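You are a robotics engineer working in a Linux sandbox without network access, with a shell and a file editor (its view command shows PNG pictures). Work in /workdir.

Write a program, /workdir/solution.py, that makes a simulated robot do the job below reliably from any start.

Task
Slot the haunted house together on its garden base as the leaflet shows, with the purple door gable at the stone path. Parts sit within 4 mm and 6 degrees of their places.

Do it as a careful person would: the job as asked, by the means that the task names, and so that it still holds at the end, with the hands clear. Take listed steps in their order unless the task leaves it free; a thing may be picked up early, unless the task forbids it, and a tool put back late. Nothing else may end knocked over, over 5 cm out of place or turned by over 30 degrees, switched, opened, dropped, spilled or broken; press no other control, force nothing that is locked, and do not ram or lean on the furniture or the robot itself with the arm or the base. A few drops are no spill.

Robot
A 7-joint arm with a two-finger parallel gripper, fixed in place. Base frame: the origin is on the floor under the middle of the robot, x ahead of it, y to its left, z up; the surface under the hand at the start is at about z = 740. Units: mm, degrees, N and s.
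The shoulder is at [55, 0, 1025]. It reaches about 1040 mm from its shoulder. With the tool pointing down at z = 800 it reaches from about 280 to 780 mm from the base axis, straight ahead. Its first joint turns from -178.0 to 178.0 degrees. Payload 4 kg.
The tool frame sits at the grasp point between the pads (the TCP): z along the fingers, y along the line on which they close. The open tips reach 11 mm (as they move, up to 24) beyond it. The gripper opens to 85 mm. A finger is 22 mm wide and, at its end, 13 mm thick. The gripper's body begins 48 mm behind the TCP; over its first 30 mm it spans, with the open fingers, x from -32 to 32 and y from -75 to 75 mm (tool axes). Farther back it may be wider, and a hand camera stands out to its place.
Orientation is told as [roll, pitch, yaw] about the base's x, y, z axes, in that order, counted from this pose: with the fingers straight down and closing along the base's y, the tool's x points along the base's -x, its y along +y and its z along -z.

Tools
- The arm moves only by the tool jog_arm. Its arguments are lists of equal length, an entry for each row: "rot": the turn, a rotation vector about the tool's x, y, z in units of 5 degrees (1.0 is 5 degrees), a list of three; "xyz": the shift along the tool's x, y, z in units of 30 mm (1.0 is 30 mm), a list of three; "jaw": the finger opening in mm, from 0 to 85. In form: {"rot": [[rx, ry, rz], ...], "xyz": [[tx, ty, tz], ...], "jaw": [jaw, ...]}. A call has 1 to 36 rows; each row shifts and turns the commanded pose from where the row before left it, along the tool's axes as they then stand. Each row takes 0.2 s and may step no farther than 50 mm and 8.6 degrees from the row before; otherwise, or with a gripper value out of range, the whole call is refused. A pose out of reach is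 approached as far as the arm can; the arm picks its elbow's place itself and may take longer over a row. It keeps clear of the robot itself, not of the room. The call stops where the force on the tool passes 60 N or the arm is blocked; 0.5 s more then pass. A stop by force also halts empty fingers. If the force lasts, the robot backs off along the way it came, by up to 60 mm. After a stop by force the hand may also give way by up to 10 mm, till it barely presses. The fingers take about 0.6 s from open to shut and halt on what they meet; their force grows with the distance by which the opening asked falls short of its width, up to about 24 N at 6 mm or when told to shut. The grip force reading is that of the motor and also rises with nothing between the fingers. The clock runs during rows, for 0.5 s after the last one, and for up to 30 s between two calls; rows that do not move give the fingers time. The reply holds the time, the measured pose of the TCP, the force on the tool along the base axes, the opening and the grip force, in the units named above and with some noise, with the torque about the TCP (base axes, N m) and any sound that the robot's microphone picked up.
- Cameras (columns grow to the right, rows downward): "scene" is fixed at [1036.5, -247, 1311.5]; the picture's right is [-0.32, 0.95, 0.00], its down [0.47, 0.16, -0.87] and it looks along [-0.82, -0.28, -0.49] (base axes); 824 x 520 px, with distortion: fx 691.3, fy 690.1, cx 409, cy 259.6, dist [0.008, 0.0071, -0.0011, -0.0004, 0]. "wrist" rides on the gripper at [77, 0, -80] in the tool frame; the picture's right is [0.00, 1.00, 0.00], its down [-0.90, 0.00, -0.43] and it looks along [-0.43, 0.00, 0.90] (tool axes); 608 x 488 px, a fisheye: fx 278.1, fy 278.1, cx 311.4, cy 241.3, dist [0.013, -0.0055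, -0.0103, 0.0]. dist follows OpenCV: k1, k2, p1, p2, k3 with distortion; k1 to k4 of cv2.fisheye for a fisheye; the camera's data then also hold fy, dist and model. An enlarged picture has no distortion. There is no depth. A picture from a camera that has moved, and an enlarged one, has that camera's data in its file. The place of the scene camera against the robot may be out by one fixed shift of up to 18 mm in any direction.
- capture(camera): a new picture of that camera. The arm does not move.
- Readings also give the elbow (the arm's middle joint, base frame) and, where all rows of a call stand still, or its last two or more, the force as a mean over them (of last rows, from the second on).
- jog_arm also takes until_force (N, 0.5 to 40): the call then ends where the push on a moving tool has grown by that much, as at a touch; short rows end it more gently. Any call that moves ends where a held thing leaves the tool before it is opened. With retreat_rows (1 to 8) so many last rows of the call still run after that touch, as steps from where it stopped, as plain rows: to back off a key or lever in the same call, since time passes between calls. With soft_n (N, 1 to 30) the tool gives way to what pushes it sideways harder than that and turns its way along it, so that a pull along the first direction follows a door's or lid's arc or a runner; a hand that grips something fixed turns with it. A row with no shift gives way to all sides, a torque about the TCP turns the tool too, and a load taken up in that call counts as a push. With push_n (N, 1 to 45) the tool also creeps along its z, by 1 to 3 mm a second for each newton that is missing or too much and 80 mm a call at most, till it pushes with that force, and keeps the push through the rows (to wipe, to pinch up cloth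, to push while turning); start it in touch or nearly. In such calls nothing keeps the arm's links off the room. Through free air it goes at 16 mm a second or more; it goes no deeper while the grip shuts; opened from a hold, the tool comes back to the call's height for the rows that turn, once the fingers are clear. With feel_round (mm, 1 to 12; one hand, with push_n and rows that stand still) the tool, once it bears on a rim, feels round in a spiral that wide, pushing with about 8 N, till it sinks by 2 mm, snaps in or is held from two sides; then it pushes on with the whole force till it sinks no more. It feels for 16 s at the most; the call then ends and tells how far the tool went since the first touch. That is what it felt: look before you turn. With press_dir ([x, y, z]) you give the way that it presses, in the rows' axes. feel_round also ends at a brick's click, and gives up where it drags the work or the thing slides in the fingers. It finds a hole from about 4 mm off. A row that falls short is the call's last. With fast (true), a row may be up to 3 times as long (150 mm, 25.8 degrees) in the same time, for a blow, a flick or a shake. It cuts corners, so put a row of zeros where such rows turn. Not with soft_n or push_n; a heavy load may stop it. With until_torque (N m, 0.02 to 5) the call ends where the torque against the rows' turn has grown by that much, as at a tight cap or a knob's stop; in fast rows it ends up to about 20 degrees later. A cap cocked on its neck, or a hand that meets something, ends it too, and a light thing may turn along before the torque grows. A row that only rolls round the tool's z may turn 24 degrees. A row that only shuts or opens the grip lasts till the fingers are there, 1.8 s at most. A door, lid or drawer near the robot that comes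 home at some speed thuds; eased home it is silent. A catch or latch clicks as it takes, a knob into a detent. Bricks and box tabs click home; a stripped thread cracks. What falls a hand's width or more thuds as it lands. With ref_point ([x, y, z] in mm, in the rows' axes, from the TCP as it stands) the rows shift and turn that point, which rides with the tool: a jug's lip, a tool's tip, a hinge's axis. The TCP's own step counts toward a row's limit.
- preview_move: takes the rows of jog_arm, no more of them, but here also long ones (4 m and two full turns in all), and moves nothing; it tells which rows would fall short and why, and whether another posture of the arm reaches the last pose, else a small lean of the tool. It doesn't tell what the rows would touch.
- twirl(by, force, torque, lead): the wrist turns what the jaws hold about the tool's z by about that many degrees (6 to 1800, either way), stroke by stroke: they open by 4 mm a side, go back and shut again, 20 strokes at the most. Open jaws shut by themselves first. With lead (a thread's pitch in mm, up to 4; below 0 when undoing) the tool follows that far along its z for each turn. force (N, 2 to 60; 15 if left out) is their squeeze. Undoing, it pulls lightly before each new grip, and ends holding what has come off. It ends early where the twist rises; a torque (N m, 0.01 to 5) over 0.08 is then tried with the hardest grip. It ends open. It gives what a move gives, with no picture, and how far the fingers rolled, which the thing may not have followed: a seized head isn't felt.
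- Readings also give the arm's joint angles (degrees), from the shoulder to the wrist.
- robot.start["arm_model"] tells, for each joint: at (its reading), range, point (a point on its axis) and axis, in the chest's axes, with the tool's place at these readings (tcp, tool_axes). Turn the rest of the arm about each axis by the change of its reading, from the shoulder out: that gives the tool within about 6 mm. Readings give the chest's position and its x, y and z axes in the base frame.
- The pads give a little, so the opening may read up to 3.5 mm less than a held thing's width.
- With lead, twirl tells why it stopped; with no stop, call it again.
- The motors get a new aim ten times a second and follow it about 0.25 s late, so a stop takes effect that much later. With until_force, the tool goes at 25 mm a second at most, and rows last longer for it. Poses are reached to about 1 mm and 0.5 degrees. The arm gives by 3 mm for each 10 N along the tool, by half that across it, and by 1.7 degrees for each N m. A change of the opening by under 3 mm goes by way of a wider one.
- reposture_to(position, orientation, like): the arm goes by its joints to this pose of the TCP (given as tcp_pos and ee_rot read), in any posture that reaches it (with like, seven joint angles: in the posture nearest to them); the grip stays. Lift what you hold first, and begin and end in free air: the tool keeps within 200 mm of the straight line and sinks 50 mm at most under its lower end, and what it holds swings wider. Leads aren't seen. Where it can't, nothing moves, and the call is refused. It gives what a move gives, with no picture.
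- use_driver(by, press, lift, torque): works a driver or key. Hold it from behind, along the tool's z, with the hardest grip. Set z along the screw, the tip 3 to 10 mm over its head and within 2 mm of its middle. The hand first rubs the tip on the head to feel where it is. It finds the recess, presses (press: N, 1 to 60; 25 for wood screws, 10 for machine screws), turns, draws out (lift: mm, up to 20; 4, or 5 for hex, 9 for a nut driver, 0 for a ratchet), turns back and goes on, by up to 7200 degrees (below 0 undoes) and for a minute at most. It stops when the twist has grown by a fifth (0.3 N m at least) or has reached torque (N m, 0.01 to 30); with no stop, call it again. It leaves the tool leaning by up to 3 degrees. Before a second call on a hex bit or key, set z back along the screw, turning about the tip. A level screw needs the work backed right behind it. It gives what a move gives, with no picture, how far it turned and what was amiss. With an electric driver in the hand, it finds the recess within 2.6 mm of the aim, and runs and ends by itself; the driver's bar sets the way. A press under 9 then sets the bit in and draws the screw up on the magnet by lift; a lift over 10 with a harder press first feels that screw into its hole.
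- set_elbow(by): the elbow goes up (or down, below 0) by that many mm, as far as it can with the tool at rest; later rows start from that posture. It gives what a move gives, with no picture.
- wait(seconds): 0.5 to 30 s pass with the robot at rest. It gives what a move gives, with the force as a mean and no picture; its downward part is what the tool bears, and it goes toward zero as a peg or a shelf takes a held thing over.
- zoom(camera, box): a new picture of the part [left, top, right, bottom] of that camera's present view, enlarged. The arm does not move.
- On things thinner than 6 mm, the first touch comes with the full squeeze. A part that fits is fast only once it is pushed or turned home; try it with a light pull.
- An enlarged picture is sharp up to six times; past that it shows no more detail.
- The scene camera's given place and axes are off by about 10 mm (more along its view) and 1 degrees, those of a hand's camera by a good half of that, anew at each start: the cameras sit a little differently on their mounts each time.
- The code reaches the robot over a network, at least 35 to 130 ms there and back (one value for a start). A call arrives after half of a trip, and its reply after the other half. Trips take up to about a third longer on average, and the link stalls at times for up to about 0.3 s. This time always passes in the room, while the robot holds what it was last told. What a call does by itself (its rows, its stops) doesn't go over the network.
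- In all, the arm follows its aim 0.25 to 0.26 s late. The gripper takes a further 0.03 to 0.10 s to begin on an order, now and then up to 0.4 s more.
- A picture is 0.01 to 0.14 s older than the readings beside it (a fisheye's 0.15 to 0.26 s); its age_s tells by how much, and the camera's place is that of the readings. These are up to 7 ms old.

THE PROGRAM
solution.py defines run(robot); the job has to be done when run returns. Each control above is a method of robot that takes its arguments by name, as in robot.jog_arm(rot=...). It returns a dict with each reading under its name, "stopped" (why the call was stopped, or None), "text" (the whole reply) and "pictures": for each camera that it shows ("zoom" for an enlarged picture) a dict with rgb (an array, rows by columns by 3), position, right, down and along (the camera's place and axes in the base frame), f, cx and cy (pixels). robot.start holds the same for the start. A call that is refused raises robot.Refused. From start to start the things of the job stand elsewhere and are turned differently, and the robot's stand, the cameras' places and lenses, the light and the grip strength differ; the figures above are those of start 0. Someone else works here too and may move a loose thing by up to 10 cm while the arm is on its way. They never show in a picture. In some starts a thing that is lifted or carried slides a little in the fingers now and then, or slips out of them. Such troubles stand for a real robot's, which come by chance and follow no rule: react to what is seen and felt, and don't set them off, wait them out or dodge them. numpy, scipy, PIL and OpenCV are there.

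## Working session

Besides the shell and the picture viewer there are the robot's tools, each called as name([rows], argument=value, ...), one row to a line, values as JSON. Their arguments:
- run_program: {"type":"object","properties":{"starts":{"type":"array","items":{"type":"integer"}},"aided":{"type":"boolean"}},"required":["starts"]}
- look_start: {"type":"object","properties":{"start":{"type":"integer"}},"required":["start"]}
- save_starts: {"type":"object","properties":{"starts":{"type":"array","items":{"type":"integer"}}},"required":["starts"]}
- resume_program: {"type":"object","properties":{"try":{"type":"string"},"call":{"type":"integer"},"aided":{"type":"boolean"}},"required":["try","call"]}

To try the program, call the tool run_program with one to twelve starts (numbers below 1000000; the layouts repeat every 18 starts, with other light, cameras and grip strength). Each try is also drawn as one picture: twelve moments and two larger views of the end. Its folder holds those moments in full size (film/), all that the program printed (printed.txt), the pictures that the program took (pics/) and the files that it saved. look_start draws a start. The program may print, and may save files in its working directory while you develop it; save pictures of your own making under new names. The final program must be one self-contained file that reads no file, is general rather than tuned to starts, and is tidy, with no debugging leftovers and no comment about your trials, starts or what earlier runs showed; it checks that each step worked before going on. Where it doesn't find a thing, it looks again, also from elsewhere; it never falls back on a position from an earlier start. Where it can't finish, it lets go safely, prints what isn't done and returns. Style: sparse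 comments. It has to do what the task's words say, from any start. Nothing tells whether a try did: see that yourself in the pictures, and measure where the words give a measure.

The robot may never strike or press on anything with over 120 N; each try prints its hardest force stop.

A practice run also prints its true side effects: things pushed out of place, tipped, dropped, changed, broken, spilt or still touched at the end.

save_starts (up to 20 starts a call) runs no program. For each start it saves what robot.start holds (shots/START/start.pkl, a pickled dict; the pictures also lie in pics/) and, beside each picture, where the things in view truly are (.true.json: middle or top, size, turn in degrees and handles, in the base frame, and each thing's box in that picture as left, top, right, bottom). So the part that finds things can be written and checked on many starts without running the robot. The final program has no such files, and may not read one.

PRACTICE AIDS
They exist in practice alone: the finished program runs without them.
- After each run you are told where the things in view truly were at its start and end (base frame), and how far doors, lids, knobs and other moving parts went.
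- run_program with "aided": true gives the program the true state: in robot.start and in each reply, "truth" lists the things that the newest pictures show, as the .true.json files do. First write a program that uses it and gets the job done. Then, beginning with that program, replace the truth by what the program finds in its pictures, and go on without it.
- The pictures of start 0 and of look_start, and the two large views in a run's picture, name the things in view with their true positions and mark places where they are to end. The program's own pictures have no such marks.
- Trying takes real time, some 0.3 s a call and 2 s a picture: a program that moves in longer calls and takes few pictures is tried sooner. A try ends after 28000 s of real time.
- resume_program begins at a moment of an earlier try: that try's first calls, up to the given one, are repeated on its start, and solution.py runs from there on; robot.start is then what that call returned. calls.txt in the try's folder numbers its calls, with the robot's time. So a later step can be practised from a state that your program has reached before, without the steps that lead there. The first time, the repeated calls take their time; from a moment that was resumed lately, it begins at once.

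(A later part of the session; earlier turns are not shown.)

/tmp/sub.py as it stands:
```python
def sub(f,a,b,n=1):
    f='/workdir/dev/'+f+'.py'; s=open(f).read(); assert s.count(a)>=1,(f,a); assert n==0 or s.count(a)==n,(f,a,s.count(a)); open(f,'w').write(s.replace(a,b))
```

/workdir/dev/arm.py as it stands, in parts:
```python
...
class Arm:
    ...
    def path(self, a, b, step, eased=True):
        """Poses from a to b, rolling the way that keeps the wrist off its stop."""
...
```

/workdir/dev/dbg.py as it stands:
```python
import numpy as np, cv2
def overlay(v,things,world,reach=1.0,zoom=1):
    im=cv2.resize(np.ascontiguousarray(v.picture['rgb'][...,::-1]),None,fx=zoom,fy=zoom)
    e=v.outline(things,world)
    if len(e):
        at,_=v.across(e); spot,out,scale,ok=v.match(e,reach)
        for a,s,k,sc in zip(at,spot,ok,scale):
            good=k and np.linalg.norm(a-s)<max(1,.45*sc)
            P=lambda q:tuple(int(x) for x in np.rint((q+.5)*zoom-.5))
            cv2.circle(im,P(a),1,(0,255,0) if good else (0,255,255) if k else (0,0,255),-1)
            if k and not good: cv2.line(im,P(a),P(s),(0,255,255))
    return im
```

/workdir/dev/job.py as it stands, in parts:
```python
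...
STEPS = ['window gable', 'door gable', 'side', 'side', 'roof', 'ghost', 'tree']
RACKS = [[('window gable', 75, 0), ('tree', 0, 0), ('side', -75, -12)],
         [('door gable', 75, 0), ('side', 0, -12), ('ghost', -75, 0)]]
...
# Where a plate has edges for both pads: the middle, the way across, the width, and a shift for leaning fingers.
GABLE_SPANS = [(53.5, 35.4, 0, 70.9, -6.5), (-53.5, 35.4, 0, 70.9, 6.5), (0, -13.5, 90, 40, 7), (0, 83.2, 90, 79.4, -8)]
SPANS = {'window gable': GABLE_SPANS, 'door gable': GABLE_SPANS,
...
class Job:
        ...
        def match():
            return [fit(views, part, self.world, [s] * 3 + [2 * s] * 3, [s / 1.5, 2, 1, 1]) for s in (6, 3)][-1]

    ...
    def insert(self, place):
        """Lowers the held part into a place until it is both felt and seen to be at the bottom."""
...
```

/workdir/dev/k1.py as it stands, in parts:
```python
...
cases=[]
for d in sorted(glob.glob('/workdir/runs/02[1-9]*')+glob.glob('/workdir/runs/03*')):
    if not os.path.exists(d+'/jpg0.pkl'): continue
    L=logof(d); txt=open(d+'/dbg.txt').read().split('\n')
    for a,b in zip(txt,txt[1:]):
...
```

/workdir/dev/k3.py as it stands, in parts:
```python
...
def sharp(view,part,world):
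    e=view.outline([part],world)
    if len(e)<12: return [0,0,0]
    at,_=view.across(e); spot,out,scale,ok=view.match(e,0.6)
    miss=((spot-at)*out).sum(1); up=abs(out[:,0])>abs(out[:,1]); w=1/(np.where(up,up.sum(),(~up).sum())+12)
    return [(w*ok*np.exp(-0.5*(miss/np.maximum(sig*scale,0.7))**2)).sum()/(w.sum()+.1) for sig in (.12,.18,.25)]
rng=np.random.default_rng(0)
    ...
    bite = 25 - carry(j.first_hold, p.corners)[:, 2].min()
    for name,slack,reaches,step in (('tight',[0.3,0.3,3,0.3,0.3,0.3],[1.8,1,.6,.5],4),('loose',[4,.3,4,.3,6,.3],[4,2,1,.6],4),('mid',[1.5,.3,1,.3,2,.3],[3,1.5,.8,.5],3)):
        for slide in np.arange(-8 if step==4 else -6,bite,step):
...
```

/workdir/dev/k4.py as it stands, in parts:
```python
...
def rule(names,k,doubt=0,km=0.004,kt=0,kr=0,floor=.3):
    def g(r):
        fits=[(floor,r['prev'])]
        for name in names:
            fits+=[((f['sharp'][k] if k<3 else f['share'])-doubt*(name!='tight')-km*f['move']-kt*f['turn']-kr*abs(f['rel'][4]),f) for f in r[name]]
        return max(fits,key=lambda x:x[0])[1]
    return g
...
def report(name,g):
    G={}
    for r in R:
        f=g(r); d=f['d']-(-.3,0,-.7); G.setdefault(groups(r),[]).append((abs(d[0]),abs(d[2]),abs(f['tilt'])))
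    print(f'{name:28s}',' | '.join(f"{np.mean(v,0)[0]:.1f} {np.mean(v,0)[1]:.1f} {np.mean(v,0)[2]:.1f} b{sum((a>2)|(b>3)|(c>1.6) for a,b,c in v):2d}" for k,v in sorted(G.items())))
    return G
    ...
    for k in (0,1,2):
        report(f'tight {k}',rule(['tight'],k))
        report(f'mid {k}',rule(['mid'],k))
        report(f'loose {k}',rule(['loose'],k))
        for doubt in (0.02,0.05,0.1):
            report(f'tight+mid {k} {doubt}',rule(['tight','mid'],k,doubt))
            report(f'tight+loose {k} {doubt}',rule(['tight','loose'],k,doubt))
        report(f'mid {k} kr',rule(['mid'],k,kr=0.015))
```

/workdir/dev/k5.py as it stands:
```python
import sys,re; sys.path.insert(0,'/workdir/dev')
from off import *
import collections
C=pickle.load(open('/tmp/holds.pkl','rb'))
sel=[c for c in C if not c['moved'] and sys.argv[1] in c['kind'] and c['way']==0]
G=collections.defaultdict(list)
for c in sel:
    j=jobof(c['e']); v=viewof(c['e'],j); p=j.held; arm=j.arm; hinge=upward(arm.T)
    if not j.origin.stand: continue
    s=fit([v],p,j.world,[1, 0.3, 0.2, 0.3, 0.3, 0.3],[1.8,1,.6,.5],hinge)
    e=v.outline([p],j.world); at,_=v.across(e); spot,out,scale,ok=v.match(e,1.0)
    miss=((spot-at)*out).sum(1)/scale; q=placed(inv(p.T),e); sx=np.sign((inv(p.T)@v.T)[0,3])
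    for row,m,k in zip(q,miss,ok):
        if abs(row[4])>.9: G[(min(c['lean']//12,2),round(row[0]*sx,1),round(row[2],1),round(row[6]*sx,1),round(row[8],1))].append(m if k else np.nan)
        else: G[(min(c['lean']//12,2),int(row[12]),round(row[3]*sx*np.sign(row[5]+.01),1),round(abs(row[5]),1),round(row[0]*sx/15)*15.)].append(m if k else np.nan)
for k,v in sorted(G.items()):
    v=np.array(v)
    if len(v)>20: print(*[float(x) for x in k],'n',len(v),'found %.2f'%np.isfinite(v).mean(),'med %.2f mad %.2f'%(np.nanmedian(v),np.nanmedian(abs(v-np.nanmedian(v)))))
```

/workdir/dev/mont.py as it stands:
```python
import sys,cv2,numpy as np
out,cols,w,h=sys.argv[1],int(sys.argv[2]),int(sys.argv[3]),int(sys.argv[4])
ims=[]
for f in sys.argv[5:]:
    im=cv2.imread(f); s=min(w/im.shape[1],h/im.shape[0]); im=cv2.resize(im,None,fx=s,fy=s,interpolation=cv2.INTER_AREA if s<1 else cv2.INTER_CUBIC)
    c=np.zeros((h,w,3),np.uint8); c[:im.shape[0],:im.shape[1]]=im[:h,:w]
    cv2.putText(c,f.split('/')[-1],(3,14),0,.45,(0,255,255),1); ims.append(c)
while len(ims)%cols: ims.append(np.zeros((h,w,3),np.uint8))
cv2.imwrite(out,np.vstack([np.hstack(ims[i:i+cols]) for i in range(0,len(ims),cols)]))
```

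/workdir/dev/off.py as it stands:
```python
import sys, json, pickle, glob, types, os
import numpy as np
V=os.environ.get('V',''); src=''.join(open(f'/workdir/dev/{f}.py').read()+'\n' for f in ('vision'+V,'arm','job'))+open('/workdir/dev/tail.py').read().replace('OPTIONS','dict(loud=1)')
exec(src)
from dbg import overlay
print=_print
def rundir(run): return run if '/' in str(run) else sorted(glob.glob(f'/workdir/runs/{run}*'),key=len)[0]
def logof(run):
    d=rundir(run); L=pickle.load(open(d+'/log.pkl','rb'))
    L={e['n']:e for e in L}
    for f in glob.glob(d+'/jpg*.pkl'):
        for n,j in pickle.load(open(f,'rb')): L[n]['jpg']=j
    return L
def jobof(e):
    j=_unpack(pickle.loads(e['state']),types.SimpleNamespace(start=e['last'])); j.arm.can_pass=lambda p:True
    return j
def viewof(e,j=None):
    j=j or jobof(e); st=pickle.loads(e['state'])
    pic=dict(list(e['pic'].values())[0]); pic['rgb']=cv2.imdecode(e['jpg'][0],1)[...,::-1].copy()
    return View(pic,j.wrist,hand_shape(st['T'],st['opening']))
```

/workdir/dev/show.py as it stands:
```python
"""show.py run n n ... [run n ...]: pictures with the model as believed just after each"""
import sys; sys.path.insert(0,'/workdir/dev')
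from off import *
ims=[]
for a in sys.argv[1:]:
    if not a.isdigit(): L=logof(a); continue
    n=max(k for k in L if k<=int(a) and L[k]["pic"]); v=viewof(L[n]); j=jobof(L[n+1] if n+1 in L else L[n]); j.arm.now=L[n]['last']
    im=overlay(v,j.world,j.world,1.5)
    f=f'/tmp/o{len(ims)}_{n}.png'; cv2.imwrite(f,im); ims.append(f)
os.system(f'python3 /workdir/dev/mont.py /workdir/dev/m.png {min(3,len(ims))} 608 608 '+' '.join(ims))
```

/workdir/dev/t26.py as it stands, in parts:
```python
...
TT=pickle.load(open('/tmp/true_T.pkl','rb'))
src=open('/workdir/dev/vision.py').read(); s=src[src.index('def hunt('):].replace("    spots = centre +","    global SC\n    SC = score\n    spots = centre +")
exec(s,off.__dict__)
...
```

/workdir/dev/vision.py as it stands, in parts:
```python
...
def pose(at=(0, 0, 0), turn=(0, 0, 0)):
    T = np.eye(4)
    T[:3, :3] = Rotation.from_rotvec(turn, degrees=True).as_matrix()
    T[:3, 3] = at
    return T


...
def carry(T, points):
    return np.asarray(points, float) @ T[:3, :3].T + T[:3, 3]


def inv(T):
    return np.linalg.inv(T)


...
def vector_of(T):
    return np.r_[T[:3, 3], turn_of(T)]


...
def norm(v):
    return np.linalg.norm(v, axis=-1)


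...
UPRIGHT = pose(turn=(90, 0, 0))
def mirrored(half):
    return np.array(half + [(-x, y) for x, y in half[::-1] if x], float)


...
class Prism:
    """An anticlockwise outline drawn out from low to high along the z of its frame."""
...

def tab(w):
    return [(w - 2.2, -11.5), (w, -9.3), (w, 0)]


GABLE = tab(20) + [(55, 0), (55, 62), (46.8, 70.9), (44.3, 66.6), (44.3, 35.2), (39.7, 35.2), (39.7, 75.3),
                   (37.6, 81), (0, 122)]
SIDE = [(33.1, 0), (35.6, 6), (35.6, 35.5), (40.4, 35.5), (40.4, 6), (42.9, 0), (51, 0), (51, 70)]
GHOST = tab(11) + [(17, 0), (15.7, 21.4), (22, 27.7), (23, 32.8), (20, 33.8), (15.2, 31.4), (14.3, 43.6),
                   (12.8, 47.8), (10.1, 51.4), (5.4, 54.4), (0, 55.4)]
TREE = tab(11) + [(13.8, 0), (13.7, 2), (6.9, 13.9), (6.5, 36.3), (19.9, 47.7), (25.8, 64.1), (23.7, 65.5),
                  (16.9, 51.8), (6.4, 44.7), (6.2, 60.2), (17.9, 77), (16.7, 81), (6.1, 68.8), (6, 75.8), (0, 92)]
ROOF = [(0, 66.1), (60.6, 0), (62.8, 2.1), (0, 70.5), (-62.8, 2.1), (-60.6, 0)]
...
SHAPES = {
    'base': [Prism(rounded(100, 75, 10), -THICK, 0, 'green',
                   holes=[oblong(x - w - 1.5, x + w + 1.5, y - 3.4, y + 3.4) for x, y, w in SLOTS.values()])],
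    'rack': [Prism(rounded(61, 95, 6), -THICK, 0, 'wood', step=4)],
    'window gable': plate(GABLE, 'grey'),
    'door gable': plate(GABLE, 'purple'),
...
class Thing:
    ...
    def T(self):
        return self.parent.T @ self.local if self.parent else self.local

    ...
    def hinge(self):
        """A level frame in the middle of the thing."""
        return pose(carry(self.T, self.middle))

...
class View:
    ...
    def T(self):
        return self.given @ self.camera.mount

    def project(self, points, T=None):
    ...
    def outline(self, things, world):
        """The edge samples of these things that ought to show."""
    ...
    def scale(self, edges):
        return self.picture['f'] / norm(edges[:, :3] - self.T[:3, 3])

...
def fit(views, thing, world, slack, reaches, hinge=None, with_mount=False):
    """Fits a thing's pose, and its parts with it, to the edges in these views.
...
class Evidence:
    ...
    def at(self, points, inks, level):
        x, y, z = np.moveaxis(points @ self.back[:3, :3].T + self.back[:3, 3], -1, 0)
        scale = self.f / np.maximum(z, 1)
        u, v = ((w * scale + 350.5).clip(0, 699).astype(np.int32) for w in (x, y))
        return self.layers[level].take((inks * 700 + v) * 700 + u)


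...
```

```bash
cd /workdir; cat > dev/b1.py <<'EOF'
"""caches close-ups of plates whose pose is known"""
import sys,re; sys.path.insert(0,'/workdir/dev')
from off import *
cases=[]
for d in sorted(glob.glob('/workdir/runs/02[1-9]*')+glob.glob('/workdir/runs/03*')):
    if not os.path.exists(d+'/jpg0.pkl'): continue
    L=logof(d); txt=open(d+'/dbg.txt').read().split('\n'); kind=None
    for a in txt:
        m=re.match(r'\[(\d+) \d+s\]\s+(hold|check|inspect) ([a-z ]*)([\d.]+) (.*)',a)
        if not m or float(m[4])<0.75: continue
        n=int(m[1])
        if n+1 not in L: continue
        if m[2]=='hold' and len(m[5].split(']')[0].split())>3: continue
        ns=[n] if m[2]!='inspect' else [k for k in range(n-8,n+1) if k in L and L[k]['name']=='zoom'][-4:]
        try: j=jobof(L[n+1] if m[2]!='hold' else L[n])
        except Exception: continue
        for k in ns:
            e=L[k]
            if not e['pic']: continue
            v=viewof(e,j)
            if m[2]=='hold':
                if not j.origin.stand: continue
                p=j.held
            elif m[2]=='inspect':
                c=np.array(m[5].split(']')[0].strip('[').split(),float); p=min(j.parts,key=lambda p:norm(p.hinge[:3,3]-c))
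            else:
                ps=[p for p in j.parts if p in j.world]; p=min(ps,key=lambda p:norm(v.project(carry(p.T,p.corners)).mean(0)-v.size/2)+abs(np.ptp(v.project(carry(p.T,p.corners)),axis=0).max()-.75*v.size[0]))
            if p.kind=='roof' or p not in j.world: continue
            cases.append(dict(run=d[-12:],n=k,what=m[2],kind=p.kind,e={q:e[q] for q in ('state','last','pic','jpg')},state=(L[n+1] if m[2]!='hold' else L[n])['state'],idx=j.world.index(p)))
pickle.dump(cases,open('/tmp/plates.pkl','wb'))
import collections
print(sorted(collections.Counter((c['kind'],c['what']) for c in cases).items()))
EOF
cat > dev/b2.py <<'EOF'
import sys,re; sys.path.insert(0,'/workdir/dev')
from off import *
import off
name=sys.argv[1]; kinds={'GABLE':['window gable','door gable'],'SIDE':['side'],'GHOST':['ghost'],'TREE':['tree']}[name]
colour={'window gable':'grey','door gable':'purple','side':'orange','ghost':'white','tree':'bark'}
C=[c for c in pickle.load(open('/tmp/plates.pkl','rb')) if c['kind'] in kinds]
rng=np.random.default_rng(0); C=[c for w in ('hold','check','inspect') for c in list(rng.permutation([c for c in C if c['what']==w]))[:70]]
half=np.array(eval(sys.argv[2]) if len(sys.argv)>2 else getattr(off,name),float); half0=half.copy(); m=len(half); th=2.0
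for it in range(3):
    for k in kinds: SHAPES[k]=[Prism(mirrored([tuple(p) for p in half]),-th,th,colour[k],'rim',UPRIGHT,step=1.5)]
    H=np.zeros((2*m+1,2*m+1)); g=np.zeros(2*m+1); res=[]
    full=mirrored([tuple(p) for p in half]); idx=list(range(m))+[i for i in range(m)[::-1] if half[i,0]]; sg=np.r_[np.ones(m),-np.ones(len(idx)-m)]
    for c in C:
        j=jobof(dict(c['e'],state=c['state'])); v=viewof(c['e'],j); p=j.world[c['idx']]; T0=p.hinge; first=p.T
        s=fit([v],p,j.world,[.7,.7,.5,.4,.4,.4],[1.5,1,.6])
        if s<.6: continue
        e=v.outline([p],j.world); spot,out,scale,ok=v.match(e,0.8)
        q=carry(inv(p.T),e[ok,:3]); spot,out,scale=spot[ok],out[ok],scale[ok]
        a,b=full,np.roll(full,-1,0); t=(((q[:,None,::2]-a)*(b-a)).sum(-1)/((b-a)**2).sum(-1)).clip(0,1)
        seg=norm(a+t[...,None]*(b-a)-q[:,None,::2]).argmin(1); t=t[np.arange(len(q)),seg]
        f=lambda q,T=p.T:((v.project(carry(T,q))-spot)*out).sum(1)
        r=f(q); D=np.stack([(f(q+.01*d)-r)/.01 for d in np.eye(3)],1)
        Js=np.zeros((len(q),2*m+1)); rows=np.arange(len(q))
        for vi,w in ((seg,1-t),((seg+1)%len(full),t)):
            np.add.at(Js,(rows,2*np.array(idx)[vi]),w*sg[vi]*D[:,0]); np.add.at(Js,(rows,2*np.array(idx)[vi]+1),w*D[:,2])
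        Js[:,-1]=D[:,1]*q[:,1]/th
        h=p.hinge; Jp=np.stack([(f(q,h@pose(.01*d[:3],.01*d[3:])@inv(h)@p.T)-r)/.01 for d in np.eye(6)],1)
        x=vector_of(inv(h)@p.T@inv(first)@h); P=np.diag(np.array([.7,.7,.5,.4,.4,.4])**-2.)
        w=1/(1+(r/np.maximum(.4*scale,.7))**2)**2/0.5**2*0.3
        Hpp=Jp.T@(Jp*w[:,None])+P; Hps=Jp.T@(Js*w[:,None]); gp=Jp.T@(w*r)+P@x
        H+=Js.T@(Js*w[:,None])-Hps.T@np.linalg.solve(Hpp,Hps); g+=Js.T@(w*r)-Hps.T@np.linalg.solve(Hpp,gp)
        res+=list(r/scale)
    prior=np.r_[np.full(2*m,4.),4.]; prior[0:2*m:2][half[:,0]==0]=1e12
    H+=np.diag(prior); g+=prior*np.r_[(half-half0).ravel(),th-2]
    dx=-np.linalg.solve(H,g); half=half+dx[:-1].reshape(-1,2); half[half0[:,0]==0,0]=0; th+=dx[-1]
    print(it,'mad %.3f'%np.median(np.abs(res)),'p90 %.3f'%np.percentile(np.abs(res),90),[tuple(x) for x in half.round(2).tolist()],round(th,3),flush=True)
print('sd',np.sqrt(np.diag(np.linalg.inv(H))).round(2)); print(half0.tolist())
EOF
export OMP_NUM_THREADS=1; python3 dev/b1.py; (python3 dev/b2.py GABLE > /tmp/a1 & python3 dev/b2.py SIDE > /tmp/a2; wait); cat /tmp/a1 /tmp/a2;  (python3 dev/b2.py GHOST > /tmp/a1 & python3 dev/b2.py TREE > /tmp/a2; wait); cat /tmp/a1 /tmp/a2
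```

```text
[(('door gable', 'check'), 65), (('door gable', 'hold'), 63), (('door gable', 'inspect'), 224), (('ghost', 'check'), 30), (('ghost', 'hold'), 34), (('ghost', 'inspect'), 76), (('side', 'check'), 67), (('side', 'hold'), 74), (('side', 'inspect'), 104), (('tree', 'check'), 32), (('tree', 'hold'), 30), (('tree', 'inspect'), 40), (('window gable', 'check'), 86), (('window gable', 'hold'), 79), (('window gable', 'inspect'), 408)]
0 mad 0.039 p90 0.228 [(17.84, -11.33), (19.95, -9.07), (20.0, 0.15), (54.98, 0.17), (54.94, 62.2), (46.92, 70.87), (44.3, 66.3), (44.25, 35.25), (39.68, 35.18), (39.67, 75.81), (37.54, 81.15), (0.0, 122.1)] 2.003
1 mad 0.036 p90 0.203 [(17.86, -11.35), (19.94, -9.06), (20.0, 0.13), (54.98, 0.15), (54.92, 62.23), (46.95, 70.78), (44.3, 66.17), (44.24, 35.19), (39.67, 35.11), (39.67, 75.81), (37.51, 81.14), (0.0, 122.07)] 2.004
2 mad 0.036 p90 0.202 [(17.88, -11.35), (19.93, -9.06), (20.01, 0.13), (54.98, 0.15), (54.92, 62.26), (46.96, 70.76), (44.3, 66.14), (44.24, 35.18), (39.67, 35.1), (39.67, 75.81), (37.51, 81.14), (0.0, 122.06)] 2.005
sd [0.04 0.06 0.02 0.07 0.02 0.06 0.01 0.06 0.01 0.05 0.01 0.05 0.01 0.06 0.01 0.06 0.01 0.06 0.01 0.07 0.04 0.06 0.   0.05 0.  ]
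[[17.8, -11.5], [20.0, -9.3], [20.0, 0.0], [55.0, 0.0], [55.0, 62.0], [46.8, 70.9], [44.3, 66.6], [44.3, 35.2], [39.7, 35.2], [39.7, 75.3], [37.6, 81.0], [0.0, 122.0]]
0 mad 0.035 p90 0.163 [(33.06, 0.4), (35.59, 6.4), (35.63, 35.83), (40.39, 35.84), (40.41, 6.36), (42.99, 0.39), (51.01, 0.41), (50.98, 70.3)] 1.974
1 mad 0.033 p90 0.157 [(33.05, 0.46), (35.59, 6.46), (35.63, 35.87), (40.39, 35.89), (40.42, 6.39), (43.03, 0.44), (51.02, 0.47), (50.99, 70.34)] 1.97
2 mad 0.033 p90 0.158 [(33.05, 0.47), (35.59, 6.46), (35.63, 35.87), (40.39, 35.91), (40.42, 6.39), (43.05, 0.45), (51.02, 0.49), (50.99, 70.35)] 1.97
sd [0.02 0.06 0.01 0.08 0.01 0.06 0.01 0.06 0.01 0.08 0.02 0.06 0.01 0.06 0.01 0.05 0.  ]
[[33.1, 0.0], [35.6, 6.0], [35.6, 35.5], [40.4, 35.5], [40.4, 6.0], [42.9, 0.0], [51.0, 0.0], [51.0, 70.0]]
0 mad 0.043 p90 0.240 [(8.85, -11.35), (11.0, -9.04), (11.03, 0.13), (17.01, 0.17), (15.7, 21.77), (22.0, 28.04), (22.93, 33.19), (20.08, 34.13), (15.17, 31.72), (14.23, 44.14), (12.71, 48.15), (10.01, 51.72), (5.45, 54.67), (0.0, 55.73)] 1.992
1 mad 0.034 p90 0.203 [(8.9, -11.36), (11.0, -9.01), (11.03, 0.11), (17.01, 0.17), (15.7, 21.81), (22.04, 28.11), (22.92, 33.23), (20.1, 34.14), (15.16, 31.77), (14.22, 44.3), (12.64, 48.28), (9.97, 51.76), (5.47, 54.67), (0.0, 55.74)] 1.991
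2 mad 0.033 p90 0.202 [(8.91, -11.36), (11.0, -8.99), (11.03, 0.12), (17.01, 0.17), (15.71, 21.82), (22.06, 28.16), (22.91, 33.24), (20.11, 34.15), (15.16, 31.8), (14.21, 44.37), (12.6, 48.35), (9.95, 51.78), (5.48, 54.67), (0.0, 55.75)] 1.991
sd [0.02 0.06 0.01 0.07 0.01 0.06 0.01 0.06 0.01 0.06 0.01 0.06 0.01 0.06 0.01 0.06 0.01 0.06 0.01 0.08 0.04 0.09 0.05 0.07 0.05 0.06 0.   0.06 0.  ]
[[8.8, -11.5], [11.0, -9.3], [11.0, 0.0], [17.0, 0.0], [15.7, 21.4], [22.0, 27.7], [23.0, 32.8], [20.0, 33.8], [15.2, 31.4], [14.3, 43.6], [12.8, 47.8], [10.1, 51.4], [5.4, 54.4], [0.0, 55.4]]
0 mad 0.100 p90 0.399 [(8.9, -11.19), (10.96, -8.98), (10.99, 0.24), (13.9, 0.37), (13.63, 2.07), (6.98, 13.62), (6.61, 36.42), (20.02, 47.87), (25.94, 64.69), (23.89, 65.66), (16.89, 51.92), (6.45, 44.87), (6.21, 60.57), (17.96, 77.45), (16.98, 81.5), (6.09, 68.96), (5.97, 76.57), (0.0, 92.47)] 1.958
1 mad 0.071 p90 0.345 [(8.92, -11.1), (10.94, -8.9), (10.99, 0.29), (13.99, 0.49), (13.55, 1.91), (7.01, 13.23), (6.64, 36.27), (20.05, 47.74), (25.97, 64.68), (23.95, 65.61), (16.92, 51.82), (6.47, 44.74), (6.21, 60.58), (18.0, 77.47), (17.04, 81.5), (6.08, 68.91), (5.98, 76.65), (0.0, 92.52)] 1.947
2 mad 0.068 p90 0.315 [(8.92, -11.03), (10.95, -8.81), (10.99, 0.36), (14.0, 0.56), (13.45, 1.85), (7.02, 12.98), (6.64, 36.16), (20.05, 47.66), (25.98, 64.65), (23.95, 65.57), (16.93, 51.75), (6.47, 44.64), (6.22, 60.6), (18.01, 77.44), (17.05, 81.48), (6.08, 68.88), (5.99, 76.62), (0.0, 92.54)] 1.943
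sd [0.04 0.07 0.02 0.07 0.02 0.08 0.02 0.07 0.25 0.43 0.01 0.07 0.01 0.06 0.02 0.07 0.01 0.06 0.01 0.06 0.02 0.07 0.01 0.06 0.01 0.06 0.01 0.06 0.01 0.06 0.01 0.06 0.01 0.07 0.   0.06 0.  ]
[[8.8, -11.5], [11.0, -9.3], [11.0, 0.0], [13.8, 0.0], [13.7, 2.0], [6.9, 13.9], [6.5, 36.3], [19.9, 47.7], [25.8, 64.1], [23.7, 65.5], [16.9, 51.8], [6.4, 44.7], [6.2, 60.2], [17.9, 77.0], [16.7, 81.0], [6.1, 68.8], [6.0, 75.8], [0.0, 92.0]]
```

```bash
cd /workdir; export OMP_NUM_THREADS=1; (python3 dev/b2.py TREE "[(9,-11.5),(11,-9.2),(11,0),(14,0),(7,12),(6.6,35.6),(20,47),(26,64),(24,65),(17,51.2),(6.5,44.1),(6.2,60),(18,77),(17,81),(6.1,68.4),(6,76),(0,92)]" > /tmp/a1 & python3 dev/b2.py GABLE "[(18,-11.5),(20,-9.2),(20,0),(55,0),(55,62),(47,70.73),(44.3,66),(44.3,35),(39.7,35),(39.7,75.7),(37.5,81.09),(0,122)]" > /tmp/a2; wait); cat /tmp/a1 /tmp/a2
```

```text
0 mad 0.068 p90 0.308 [(8.93, -11.08), (10.99, -8.8), (10.98, 0.42), (14.02, 0.42), (7.02, 12.56), (6.64, 35.93), (20.05, 47.45), (25.99, 64.44), (23.97, 65.39), (16.95, 51.54), (6.48, 44.42), (6.22, 60.38), (18.02, 77.33), (17.04, 81.35), (6.08, 68.7), (5.98, 76.48), (0.0, 92.41)] 1.96
1 mad 0.062 p90 0.292 [(8.91, -11.01), (10.99, -8.73), (10.98, 0.51), (14.03, 0.49), (7.03, 12.65), (6.64, 35.95), (20.06, 47.49), (25.99, 64.49), (23.97, 65.43), (16.94, 51.57), (6.47, 44.44), (6.22, 60.43), (18.02, 77.33), (17.05, 81.37), (6.08, 68.73), (5.99, 76.5), (0.0, 92.44)] 1.948
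2 mad 0.064 p90 0.290 [(8.91, -10.98), (10.99, -8.69), (10.98, 0.55), (14.03, 0.5), (7.03, 12.67), (6.65, 35.95), (20.06, 47.5), (25.99, 64.5), (23.97, 65.43), (16.94, 51.57), (6.47, 44.45), (6.23, 60.47), (18.02, 77.33), (17.05, 81.36), (6.08, 68.73), (6.0, 76.5), (0.0, 92.44)] 1.944
sd [0.03 0.07 0.02 0.07 0.02 0.07 0.01 0.07 0.01 0.07 0.01 0.06 0.02 0.07 0.01 0.06 0.01 0.06 0.02 0.07 0.01 0.06 0.01 0.06 0.01 0.06 0.01 0.06 0.01 0.06 0.01 0.07 0.   0.06 0.  ]
[[9.0, -11.5], [11.0, -9.2], [11.0, 0.0], [14.0, 0.0], [7.0, 12.0], [6.6, 35.6], [20.0, 47.0], [26.0, 64.0], [24.0, 65.0], [17.0, 51.2], [6.5, 44.1], [6.2, 60.0], [18.0, 77.0], [17.0, 81.0], [6.1, 68.4], [6.0, 76.0], [0.0, 92.0]]
0 mad 0.036 p90 0.204 [(17.92, -11.37), (19.95, -9.06), (20.0, 0.12), (54.98, 0.13), (54.93, 62.21), (46.96, 70.77), (44.3, 66.11), (44.25, 35.15), (39.68, 35.1), (39.67, 75.81), (37.5, 81.14), (0.0, 122.06)] 2.005
1 mad 0.036 p90 0.202 [(17.89, -11.36), (19.94, -9.06), (20.01, 0.12), (54.98, 0.14), (54.92, 62.25), (46.96, 70.75), (44.3, 66.12), (44.25, 35.17), (39.67, 35.1), (39.67, 75.81), (37.51, 81.14), (0.0, 122.06)] 2.005
2 mad 0.036 p90 0.202 [(17.88, -11.36), (19.93, -9.06), (20.01, 0.12), (54.99, 0.14), (54.92, 62.26), (46.96, 70.75), (44.3, 66.13), (44.25, 35.17), (39.67, 35.09), (39.67, 75.81), (37.51, 81.14), (0.0, 122.06)] 2.005
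sd [0.04 0.06 0.02 0.07 0.02 0.06 0.01 0.06 0.01 0.05 0.01 0.05 0.01 0.06 0.01 0.06 0.01 0.06 0.01 0.07 0.04 0.06 0.   0.05 0.  ]
[[18.0, -11.5], [20.0, -9.2], [20.0, 0.0], [55.0, 0.0], [55.0, 62.0], [47.0, 70.73], [44.3, 66.0], [44.3, 35.0], [39.7, 35.0], [39.7, 75.7], [37.5, 81.09], [0.0, 122.0]]
```

```bash
cd /workdir; python3 - <<'EOF'
exec(open('/tmp/sub.py').read())
s=open('/workdir/dev/vision.py').read()
a=s.index('def tab(w):'); b=s.index('ROOF = ')
s=s[:a]+'''def tab(w):
    return [(w - 2.1, -11.5), (w, -9.2), (w, 0)]


GABLE = tab(20) + [(55, 0), (55, 62), (47, 70.7), (44.3, 66), (44.3, 35), (39.7, 35), (39.7, 75.7), (37.5, 81.1), (0, 122)]
SIDE = [(33, 0), (35.6, 6), (35.6, 35.4), (40.4, 35.4), (40.4, 6), (43, 0), (51, 0), (51, 70)]
GHOST = tab(11) + [(17, 0), (15.7, 21.7), (22, 28), (23, 33), (20, 34), (15.2, 31.6), (14.2, 44.2), (12.6, 48.2),
                   (10, 51.6), (5.5, 54.5), (0, 55.6)]
TREE = tab(11) + [(14, 0), (7, 12.2), (6.6, 35.5), (20, 47), (26, 64), (24, 65), (17, 51.1), (6.5, 44), (6.2, 60),
                  (18, 77), (17, 81), (6.1, 68.3), (6, 76), (0, 92)]
'''+s[b:]
open('/workdir/dev/vision.py','w').write(s)
sub('job',"0, 70.9, ","0, 70.7, ",2)
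sub('job',"-75, -12)","-75, -11.5)")
sub('job',"0, -12)","0, -11.5)")
s=open('/workdir/dev/k3.py').read()
s=s.replace(",('mid',[1.5,.3,1,.3,2,.3],[3,1.5,.8,.5],3)","").replace("(.12,.18,.25)","(.08,.12,.18)").replace("[4,2,1,.6],4)","[4,2,1,.5],4)")
open('/workdir/dev/k3.py','w').write(s)
EOF
export OMP_NUM_THREADS=1; python3 dev/k5.py gable | awk '$2>10 || $2==0'; time (python3 dev/k3.py 0 & python3 dev/k3.py 1; wait)
```

```text
0.0 47.0 70.7 -0.5 -0.9 n 201 found 1.00 med 0.01 mad 0.01
0.0 47.0 70.7 0.7 -0.7 n 201 found 1.00 med -0.01 mad 0.01
0.0 55.0 0.0 0.0 1.0 n 189 found 1.00 med 0.01 mad 0.01
0.0 55.0 62.0 -0.7 0.7 n 201 found 1.00 med -0.14 mad 0.05
0.0 55.0 62.0 -0.0 -1.0 n 198 found 1.00 med 0.15 mad 0.04
1.0 0.0 122.0 -0.7 -0.7 n 33 found 1.00 med -0.00 mad 0.01
1.0 0.0 122.0 0.7 -0.7 n 60 found 1.00 med 0.01 mad 0.01
1.0 39.7 35.0 0.0 1.0 n 127 found 0.79 med 0.02 mad 0.03
1.0 39.7 35.0 1.0 0.0 n 133 found 0.80 med -0.02 mad 0.03
1.0 47.0 70.7 -0.5 -0.9 n 144 found 1.00 med -0.01 mad 0.01
1.0 47.0 70.7 0.7 -0.7 n 150 found 1.00 med 0.01 mad 0.01
1.0 55.0 62.0 -0.7 0.7 n 150 found 1.00 med 0.02 mad 0.03
1.0 55.0 62.0 0.0 -1.0 n 39 found 1.00 med 0.13 mad 0.06
2.0 -0.0 122.0 -0.7 -0.7 n 72 found 1.00 med -0.00 mad 0.00
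2.0 -0.0 122.0 0.7 -0.7 n 75 found 1.00 med 0.00 mad 0.00
2.0 44.3 35.0 -1.0 0.0 n 38 found 1.00 med 0.00 mad 0.02
2.0 44.3 35.0 0.0 1.0 n 41 found 1.00 med 0.00 mad 0.03
2.0 47.0 70.7 -0.5 -0.9 n 63 found 1.00 med -0.01 mad 0.01
2.0 47.0 70.7 0.7 -0.7 n 63 found 1.00 med 0.01 mad 0.01
2.0 55.0 62.0 -0.7 0.7 n 63 found 1.00 med 0.01 mad 0.01
Still running in the background as job /tmp/bash_jobs.1000/c6171df02225 (pid 7376).
```

```bash
cd /workdir; python3 - <<'EOF'
import sys; sys.path.insert(0,'/workdir/dev')
from k4 import *
G=report('cur',cur); print([(k,len(v)) for k,v in sorted(G.items())])
for k in (0,1,2):
    report(f'tight {k}',rule(['tight'],k))
    report(f'loose {k}',rule(['loose'],k))
    for doubt in (0.03,0.06,0.1):
        report(f'tight+loose {k} {doubt}',rule(['tight','loose'],k,doubt))
g=rule(['tight','loose'],1,.05)
for r in R:
    f=g(r); d=f['d']-(-.3,0,-.7)
    if r['way']==0 and (abs(d[0])>2 or abs(d[2])>3 or abs(f['tilt'])>1.6): print(r['run'],r['n'],r['kind'],r['lean'],d.round(1),round(f['tilt'],1),np.round(f.get('sharp',0),2),f['rel'].round(1))
EOF
```

```text
492
cur                          0.5 1.3 0.2 b 8 | 1.4 2.8 1.6 b64 | 0.5 0.9 0.3 b 0 | 1.0 0.5 0.3 b 0 | 0.4 0.7 0.3 b 0 | 0.4 1.3 0.2 b 1 | 0.6 3.0 0.3 b31 | 0.3 1.6 0.2 b 0 | 1.1 1.9 0.7 b10
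[('faces gable', 92), ('faces gable lean', 137), ('faces side', 80), ('faces side lean', 1), ('faces small', 77), ('faces small lean', 9), ('scoop gable', 60), ('scoop side', 5), ('scoop small', 31)]
tight 0                      0.6 1.0 0.2 b 1 | 1.4 2.6 1.5 b62 | 0.4 0.9 0.2 b 2 | 0.8 1.2 0.3 b 0 | 0.4 0.7 0.3 b 0 | 0.4 0.9 0.2 b 0 | 0.5 1.8 0.3 b 8 | 0.2 1.4 0.2 b 0 | 0.9 1.5 0.7 b 9
loose 0                      0.7 1.5 0.4 b 5 | 1.2 1.4 0.6 b28 | 0.4 1.1 0.5 b 6 | 0.2 1.2 1.7 b 1 | 0.5 1.2 0.8 b12 | 0.9 2.1 1.2 b 2 | 0.7 2.4 0.3 b18 | 0.1 0.7 0.3 b 0 | 0.9 1.5 0.9 b 5
tight+loose 0 0.03           0.7 1.2 0.3 b 1 | 1.3 1.3 0.5 b21 | 0.4 0.9 0.2 b 1 | 0.8 1.2 0.3 b 0 | 0.4 0.7 0.3 b 1 | 0.5 0.9 0.3 b 0 | 0.6 2.2 0.3 b16 | 0.2 1.2 0.2 b 0 | 0.8 1.4 0.8 b 6
tight+loose 0 0.06           0.7 1.0 0.3 b 1 | 1.3 1.3 0.5 b21 | 0.4 0.9 0.2 b 1 | 0.8 1.2 0.3 b 0 | 0.4 0.7 0.3 b 0 | 0.4 0.9 0.2 b 0 | 0.6 1.8 0.3 b10 | 0.2 1.4 0.2 b 0 | 0.7 1.2 0.6 b 5
tight+loose 0 0.1            0.6 1.0 0.2 b 1 | 1.3 1.3 0.5 b21 | 0.4 0.9 0.2 b 2 | 0.8 1.2 0.3 b 0 | 0.4 0.7 0.3 b 0 | 0.4 0.9 0.2 b 0 | 0.6 1.8 0.3 b 9 | 0.2 1.4 0.2 b 0 | 0.9 1.4 0.7 b 8
tight 1                      0.6 1.0 0.2 b 1 | 1.4 2.7 1.5 b63 | 0.4 1.0 0.2 b 3 | 0.8 1.2 0.3 b 0 | 0.4 0.7 0.3 b 0 | 0.4 0.9 0.2 b 0 | 0.5 1.8 0.3 b 8 | 0.2 1.4 0.2 b 0 | 0.9 1.5 0.7 b 8
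loose 1                      0.7 1.4 0.4 b 5 | 1.3 1.6 0.7 b30 | 0.4 1.1 0.5 b 7 | 0.2 1.2 1.7 b 1 | 0.5 1.2 0.7 b11 | 0.9 2.2 1.2 b 2 | 0.7 2.4 0.4 b18 | 0.3 1.3 0.3 b 1 | 1.0 1.9 0.6 b 6
tight+loose 1 0.03           0.7 1.1 0.3 b 1 | 1.3 1.3 0.5 b22 | 0.4 1.0 0.3 b 3 | 0.8 1.2 0.3 b 0 | 0.4 0.7 0.3 b 2 | 0.4 0.9 0.1 b 0 | 0.6 2.2 0.3 b15 | 0.2 1.4 0.2 b 0 | 0.7 1.3 0.6 b 4
tight+loose 1 0.06           0.6 1.0 0.3 b 1 | 1.3 1.4 0.5 b22 | 0.4 1.0 0.2 b 3 | 0.8 1.2 0.3 b 0 | 0.4 0.7 0.3 b 0 | 0.4 0.9 0.1 b 0 | 0.6 1.8 0.3 b11 | 0.2 1.4 0.2 b 0 | 0.7 1.2 0.6 b 4
tight+loose 1 0.1            0.6 1.0 0.2 b 1 | 1.3 1.4 0.6 b24 | 0.4 1.0 0.2 b 3 | 0.8 1.2 0.3 b 0 | 0.4 0.7 0.3 b 0 | 0.4 0.9 0.2 b 0 | 0.5 1.7 0.3 b 8 | 0.2 1.4 0.2 b 0 | 0.8 1.3 0.7 b 5
tight 2                      0.5 1.0 0.2 b 1 | 1.5 2.7 1.5 b62 | 0.4 1.0 0.3 b 3 | 0.8 1.2 0.3 b 0 | 0.4 0.7 0.3 b 0 | 0.4 0.9 0.2 b 0 | 0.5 1.8 0.3 b 9 | 0.2 1.4 0.2 b 0 | 0.9 1.5 0.7 b 8
loose 2                      0.7 1.4 0.4 b 5 | 1.3 1.7 0.7 b28 | 0.4 1.2 0.5 b 6 | 0.2 3.1 1.9 b 1 | 0.5 1.2 0.8 b11 | 0.9 2.2 1.2 b 2 | 0.7 2.3 0.3 b15 | 0.3 1.3 0.3 b 1 | 0.9 1.6 0.6 b 6
tight+loose 2 0.03           0.6 1.0 0.3 b 1 | 1.3 1.3 0.6 b21 | 0.4 1.0 0.3 b 4 | 0.2 3.1 1.9 b 1 | 0.4 0.7 0.3 b 2 | 0.4 0.9 0.1 b 0 | 0.6 1.9 0.3 b11 | 0.2 1.4 0.2 b 0 | 0.8 1.2 0.6 b 3
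tight+loose 2 0.06           0.6 1.0 0.3 b 1 | 1.3 1.4 0.6 b22 | 0.4 1.0 0.3 b 3 | 0.8 1.2 0.3 b 0 | 0.4 0.6 0.2 b 0 | 0.4 0.9 0.1 b 0 | 0.6 1.7 0.3 b 9 | 0.2 1.4 0.2 b 0 | 0.8 1.3 0.6 b 4
tight+loose 2 0.1            0.5 1.0 0.2 b 1 | 1.3 1.7 0.6 b30 | 0.4 1.0 0.3 b 3 | 0.8 1.2 0.3 b 0 | 0.4 0.7 0.3 b 0 | 0.4 0.9 0.2 b 0 | 0.5 1.7 0.3 b 8 | 0.2 1.4 0.2 b 0 | 0.8 1.4 0.7 b 6
021_start125 45 window gable 16 [-0.5 -1.2  3.2] 0.1 [0.77 0.79 0.82] [ 0.5  0.2  2.6 -0.1 -0.  -0.1]
021_start133 81 side 0 [ 1.2  0.  -3.4] 0.2 [0.82 0.87 0.89] [-0.5  0.  -3.  -0.   0.1 -0. ]
022_start123 350 window gable 52 [7.9 0.5 6.3] 0.2 [0.56 0.63 0.71] [  9.5   0.6 -10.7  -0.4  11.    0.1]
022_start123 369 window gable 52 [ 6.9 -0.   6.9] -8.6 [0.37 0.44 0.52] [ 0.2  0.5 -7.6 -0.4 -0.1  0.1]
022_start123 384 window gable 52 [ 7.1 -0.3  0.9] 2.0 [0.57 0.62 0.66] [  8.2  -0.1 -15.7   0.1  12.   -0.2]
025_start178 57 window gable 23 [-6.8 -0.1 10.1] -1.6 0 [ 0.1 -0.1  0.4  0.  -0.2 -0. ]
025_start178 66 window gable 27 [-6.8 -0.8  1.3] -1.7 0 [ 0.2 -0.2 -9.3 -0.2 -0.1  0.2]
025_start178 73 window gable 24 [-6.9 -0.1 -0.8] -0.7 0 [  0.5  -0.1 -10.9  -0.1  -0.3   0.1]
025_start178 89 window gable 24 [-7.3  0.3  0.1] -1.9 0 [  0.5  -0.  -10.6  -0.1  -0.3   0.1]
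025_start178 103 window gable 24 [-7.3 -0.4 -4.1] -0.9 0 [  0.5  -0.1 -14.4  -0.1  -0.2   0. ]
025_start178 118 window gable 24 [-7.5  0.2 -5. ] -0.8 0 [  0.4  -0.2 -14.4  -0.1  -0.2   0. ]
030_start238 75 door gable 12 [0.7 0.6 3.9] 0.2 [0.79 0.81 0.86] [ 0.3  0.2  2.8 -0.   0.2 -0. ]
021_start128 113 side 0 [-0.1 -0.4  3.1] 0.2 [0.83 0.88 0.9 ] [-0.3  0.1  2.7 -0.1 -0.4 -0.1]
022_start123 335 window gable 52 [7.6 0.7 6.5] -0.1 [0.57 0.64 0.71] [  9.3   0.6 -10.6  -0.3  12.    0. ]
022_start123 357 window gable 52 [9.2 0.2 5.6] -7.0 [0.53 0.62 0.7 ] [ 4.7  0.7 -9.3 -0.3  3.1  0.1]
022_start123 373 window gable 52 [7.1 0.7 5.5] 1.1 [0.58 0.66 0.73] [  9.3   0.3 -11.   -0.4  11.2   0.2]
022_start123 399 window gable 52 [ 1.5  0.3 -6.2] 2.3 [0.47 0.51 0.55] [-12.2   0.2 -20.7   0.  -12.4   0. ]
025_start178 63 window gable 27 [-5.1  0.5  9.3] -4.7 0 [-0.2  0.  -0.6 -0.1 -3.5  0.1]
025_start178 70 window gable 24 [-6.5 -0.1 -0.2] -0.8 0 [  0.9  -0.1 -10.3  -0.2  -0.2   0.1]
025_start178 86 window gable 24 [-6.9 -0.1 -3.7] -0.6 0 [  0.5   0.  -13.8  -0.   -0.3  -0.1]
025_start178 95 window gable 24 [-7.8 -0.7 -8. ] -0.9 0 [  0.1  -0.2 -18.2  -0.1  -0.    0. ]
025_start178 109 window gable 24 [-7.6  0.2 -2.6] 2.4 [0.33 0.36 0.41] [  2.8  -0.2 -12.1  -0.1   3.4   0.1]
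029_start217 119 side 4 [ 0.6 -0.8  3.1] 0.2 [0.68 0.75 0.8 ] [ 0.   0.   3.   0.1  0.1 -0.1]
029_start226 57 door gable 4 [1.3 0.1 6.8] 0.5 [0.73 0.82 0.87] [-1.3 -0.2  5.6  0.  -0.3  0.1]
030_start231 130 door gable 31 [1.1 0.6 3.2] -0.3 [0.73 0.79 0.85] [ 2.3  0.3 -3.7  0.   2.8 -0. ]
030_start237 54 door gable 12 [-0.1 -0.4  4.7] 0.3 [0.75 0.77 0.82] [-0.2 -0.1  5.3  0.   0.3 -0.1]
```

```bash
cd /workdir; grep -n -E "^\[(3[5-9]|4[0-9]|5[0-9]|6[0-3]) " runs/025_start178/dbg.txt | cut -c1-190; grep -E "^\[(32[0-9]|33[0-5]) " runs/022_start123/dbg.txt | cut -c1-190;  OMP_NUM_THREADS=1 python3 dev/show.py 025_start178 52 57 70 022_start123 326 335 350
```

```text
17:[36 89s]   relocate rack 0.87 [0.51 0.34 0.   0.   0.   0.09]
18:[38 91s]   relocate rack 0.85 [-0.01 -0.21  0.    0.    0.    0.01]
19:[43 98s]   at grip False [-0.62  0.16  0.36 -0.06 -0.3   0.14] [0.5, 0.5, -0.5]
20:[44 100s]   grip 4.0 19.8 [0.2, -0.5, 0.2]
21:[45 100s]   hold 0.92 [0.35 0.92] [ 0.13  0.16  0.04 -0.05  0.03 -0.03]
22:[45 100s]      truth: est-true [-0.2  0.   0.1] tilt est/true 0.1 0 
23:[47 101s]   hold 0.92 [0.35 0.92 0.92 0.92 0.92 0.92 0.81 0.52 0.34 0.35 0.39 0.31 0.24 0.25 0.06 0.07] [ 0.14 -0.06  0.39  0.   -0.2  -0.  ]
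24:[47 101s]      truth: est-true [-0.5 -0.   0.2] tilt est/true 0.2 0 
25:[50 111s] DROP window gable 2 0.68 [ 322. -689.  777.]
26:[54 116s]   relocate base 0.93 [-0.32  0.33  0.    0.    0.   -0.04]
27:[56 122s]   relocate base 0.94 [ 0.7   0.35  0.    0.    0.   -0.06]
28:[57 122s]   hold 0.36 [ 0.35  0.3   0.3   0.24  0.29  0.33  0.31  0.27  0.24  0.22  0.21  0.09  0.03  0.1   0.08  0.08  0.34  0.3   0.36  0.27  0.23  0.25  0.27  0.15  0.12  0.09  0.06  0
29:[57 122s]      truth: est-true [-4.7 -0.1  8.7] tilt est/true 3.7 2 <<<<<
30:[60 129s]   entry [ 0.36 -0.63 14.26] [-0.06 -0.42  0.1 ]
31:[61 131s]   down True [-0.15 -0.37 13.57] [0.2, 0.2, 0.3]
32:[62 131s]   relocate base 0.93 [-0.55 -0.7   0.    0.    0.    0.01]
33:[63 131s]   hold 0.40 [0.35 0.32 0.3  0.32 0.39 0.4  0.32 0.32 0.24 0.3  0.31 0.29 0.25 0.21 0.16 0.05 0.22 0.33 0.29 0.28 0.31 0.23 0.28 0.21 0.19 0.18 0.18 0.16 0.26 0.29 0.22] [ 0.42 -
34:[63 131s]      truth: est-true [-7.3  0.2 -0.4] tilt est/true 3.3 5 <<<<<
35:[63 131s]   seated True [-5.56 -0.08  5.11]
[320 596s]   relocate base 0.00 [0. 0. 0. 0. 0. 0.]
[321 596s] find base 0.26 0.00 [ 319.6 -609.1  755.3   -0.    -0.  -165.3]
[323 600s] find base 0.88 0.91 [ 323.6 -637.1  755.3   -0.    -0.  -171.3]
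[323 600s] Setback: the window gable would not go in
[325 604s]   relocate rack 0.61 [-0.42 -0.03  0.    0.    0.   -0.01]
[327 610s]   relocate rack 0.93 [-0.1  -0.3   0.    0.    0.    0.01]
[328 610s]   hold 0.66 [0.35 0.5  0.6  0.6  0.61 0.66 0.63 0.51 0.41 0.41 0.41 0.32 0.39 0.37 0.3 ] [ 0.13 -0.48 -6.05  0.55  0.12 -0.31]
[328 610s]      truth: est-true [7.4 0.6 8.4] tilt est/true 0.6 12 <<<<<
[329 613s]   entry [ 2.68  0.34 18.25] [ 0.19 -0.15 -0.35]
[330 614s]   down True [ 2.53  0.71 18.26] [-0.4, 0.3, 0.0]
[331 614s]   relocate rack 0.93 [ 0.09 -0.03  0.    0.    0.   -0.01]
[332 614s]   hold 0.73 [0.35 0.61 0.61 0.61 0.72 0.73 0.66 0.65 0.44 0.45 0.45 0.34 0.19 0.34 0.34] [ 0.04  0.76  0.05 -0.89 -0.08  0.52]
[332 614s]      truth: est-true [7.6 0.6 8.3] tilt est/true 0.3 12 <<<<<
[332 614s]   seated True [ 2.62 -0.25 18.31]
[334 617s]   relocate rack 0.93 [-0.11  0.22  0.    0.    0.    0.01]
[335 617s]   hold 0.68 [0.35 0.61 0.61 0.61 0.53 0.68 0.53 0.53 0.42 0.43 0.44 0.43 0.19 0.4  0.29] [-0.04 -0.69 -0.16  0.9   0.08 -0.54]
[335 617s]      truth: est-true [6.8 0.6 7.5] tilt est/true 0.6 12 <<<<<
```

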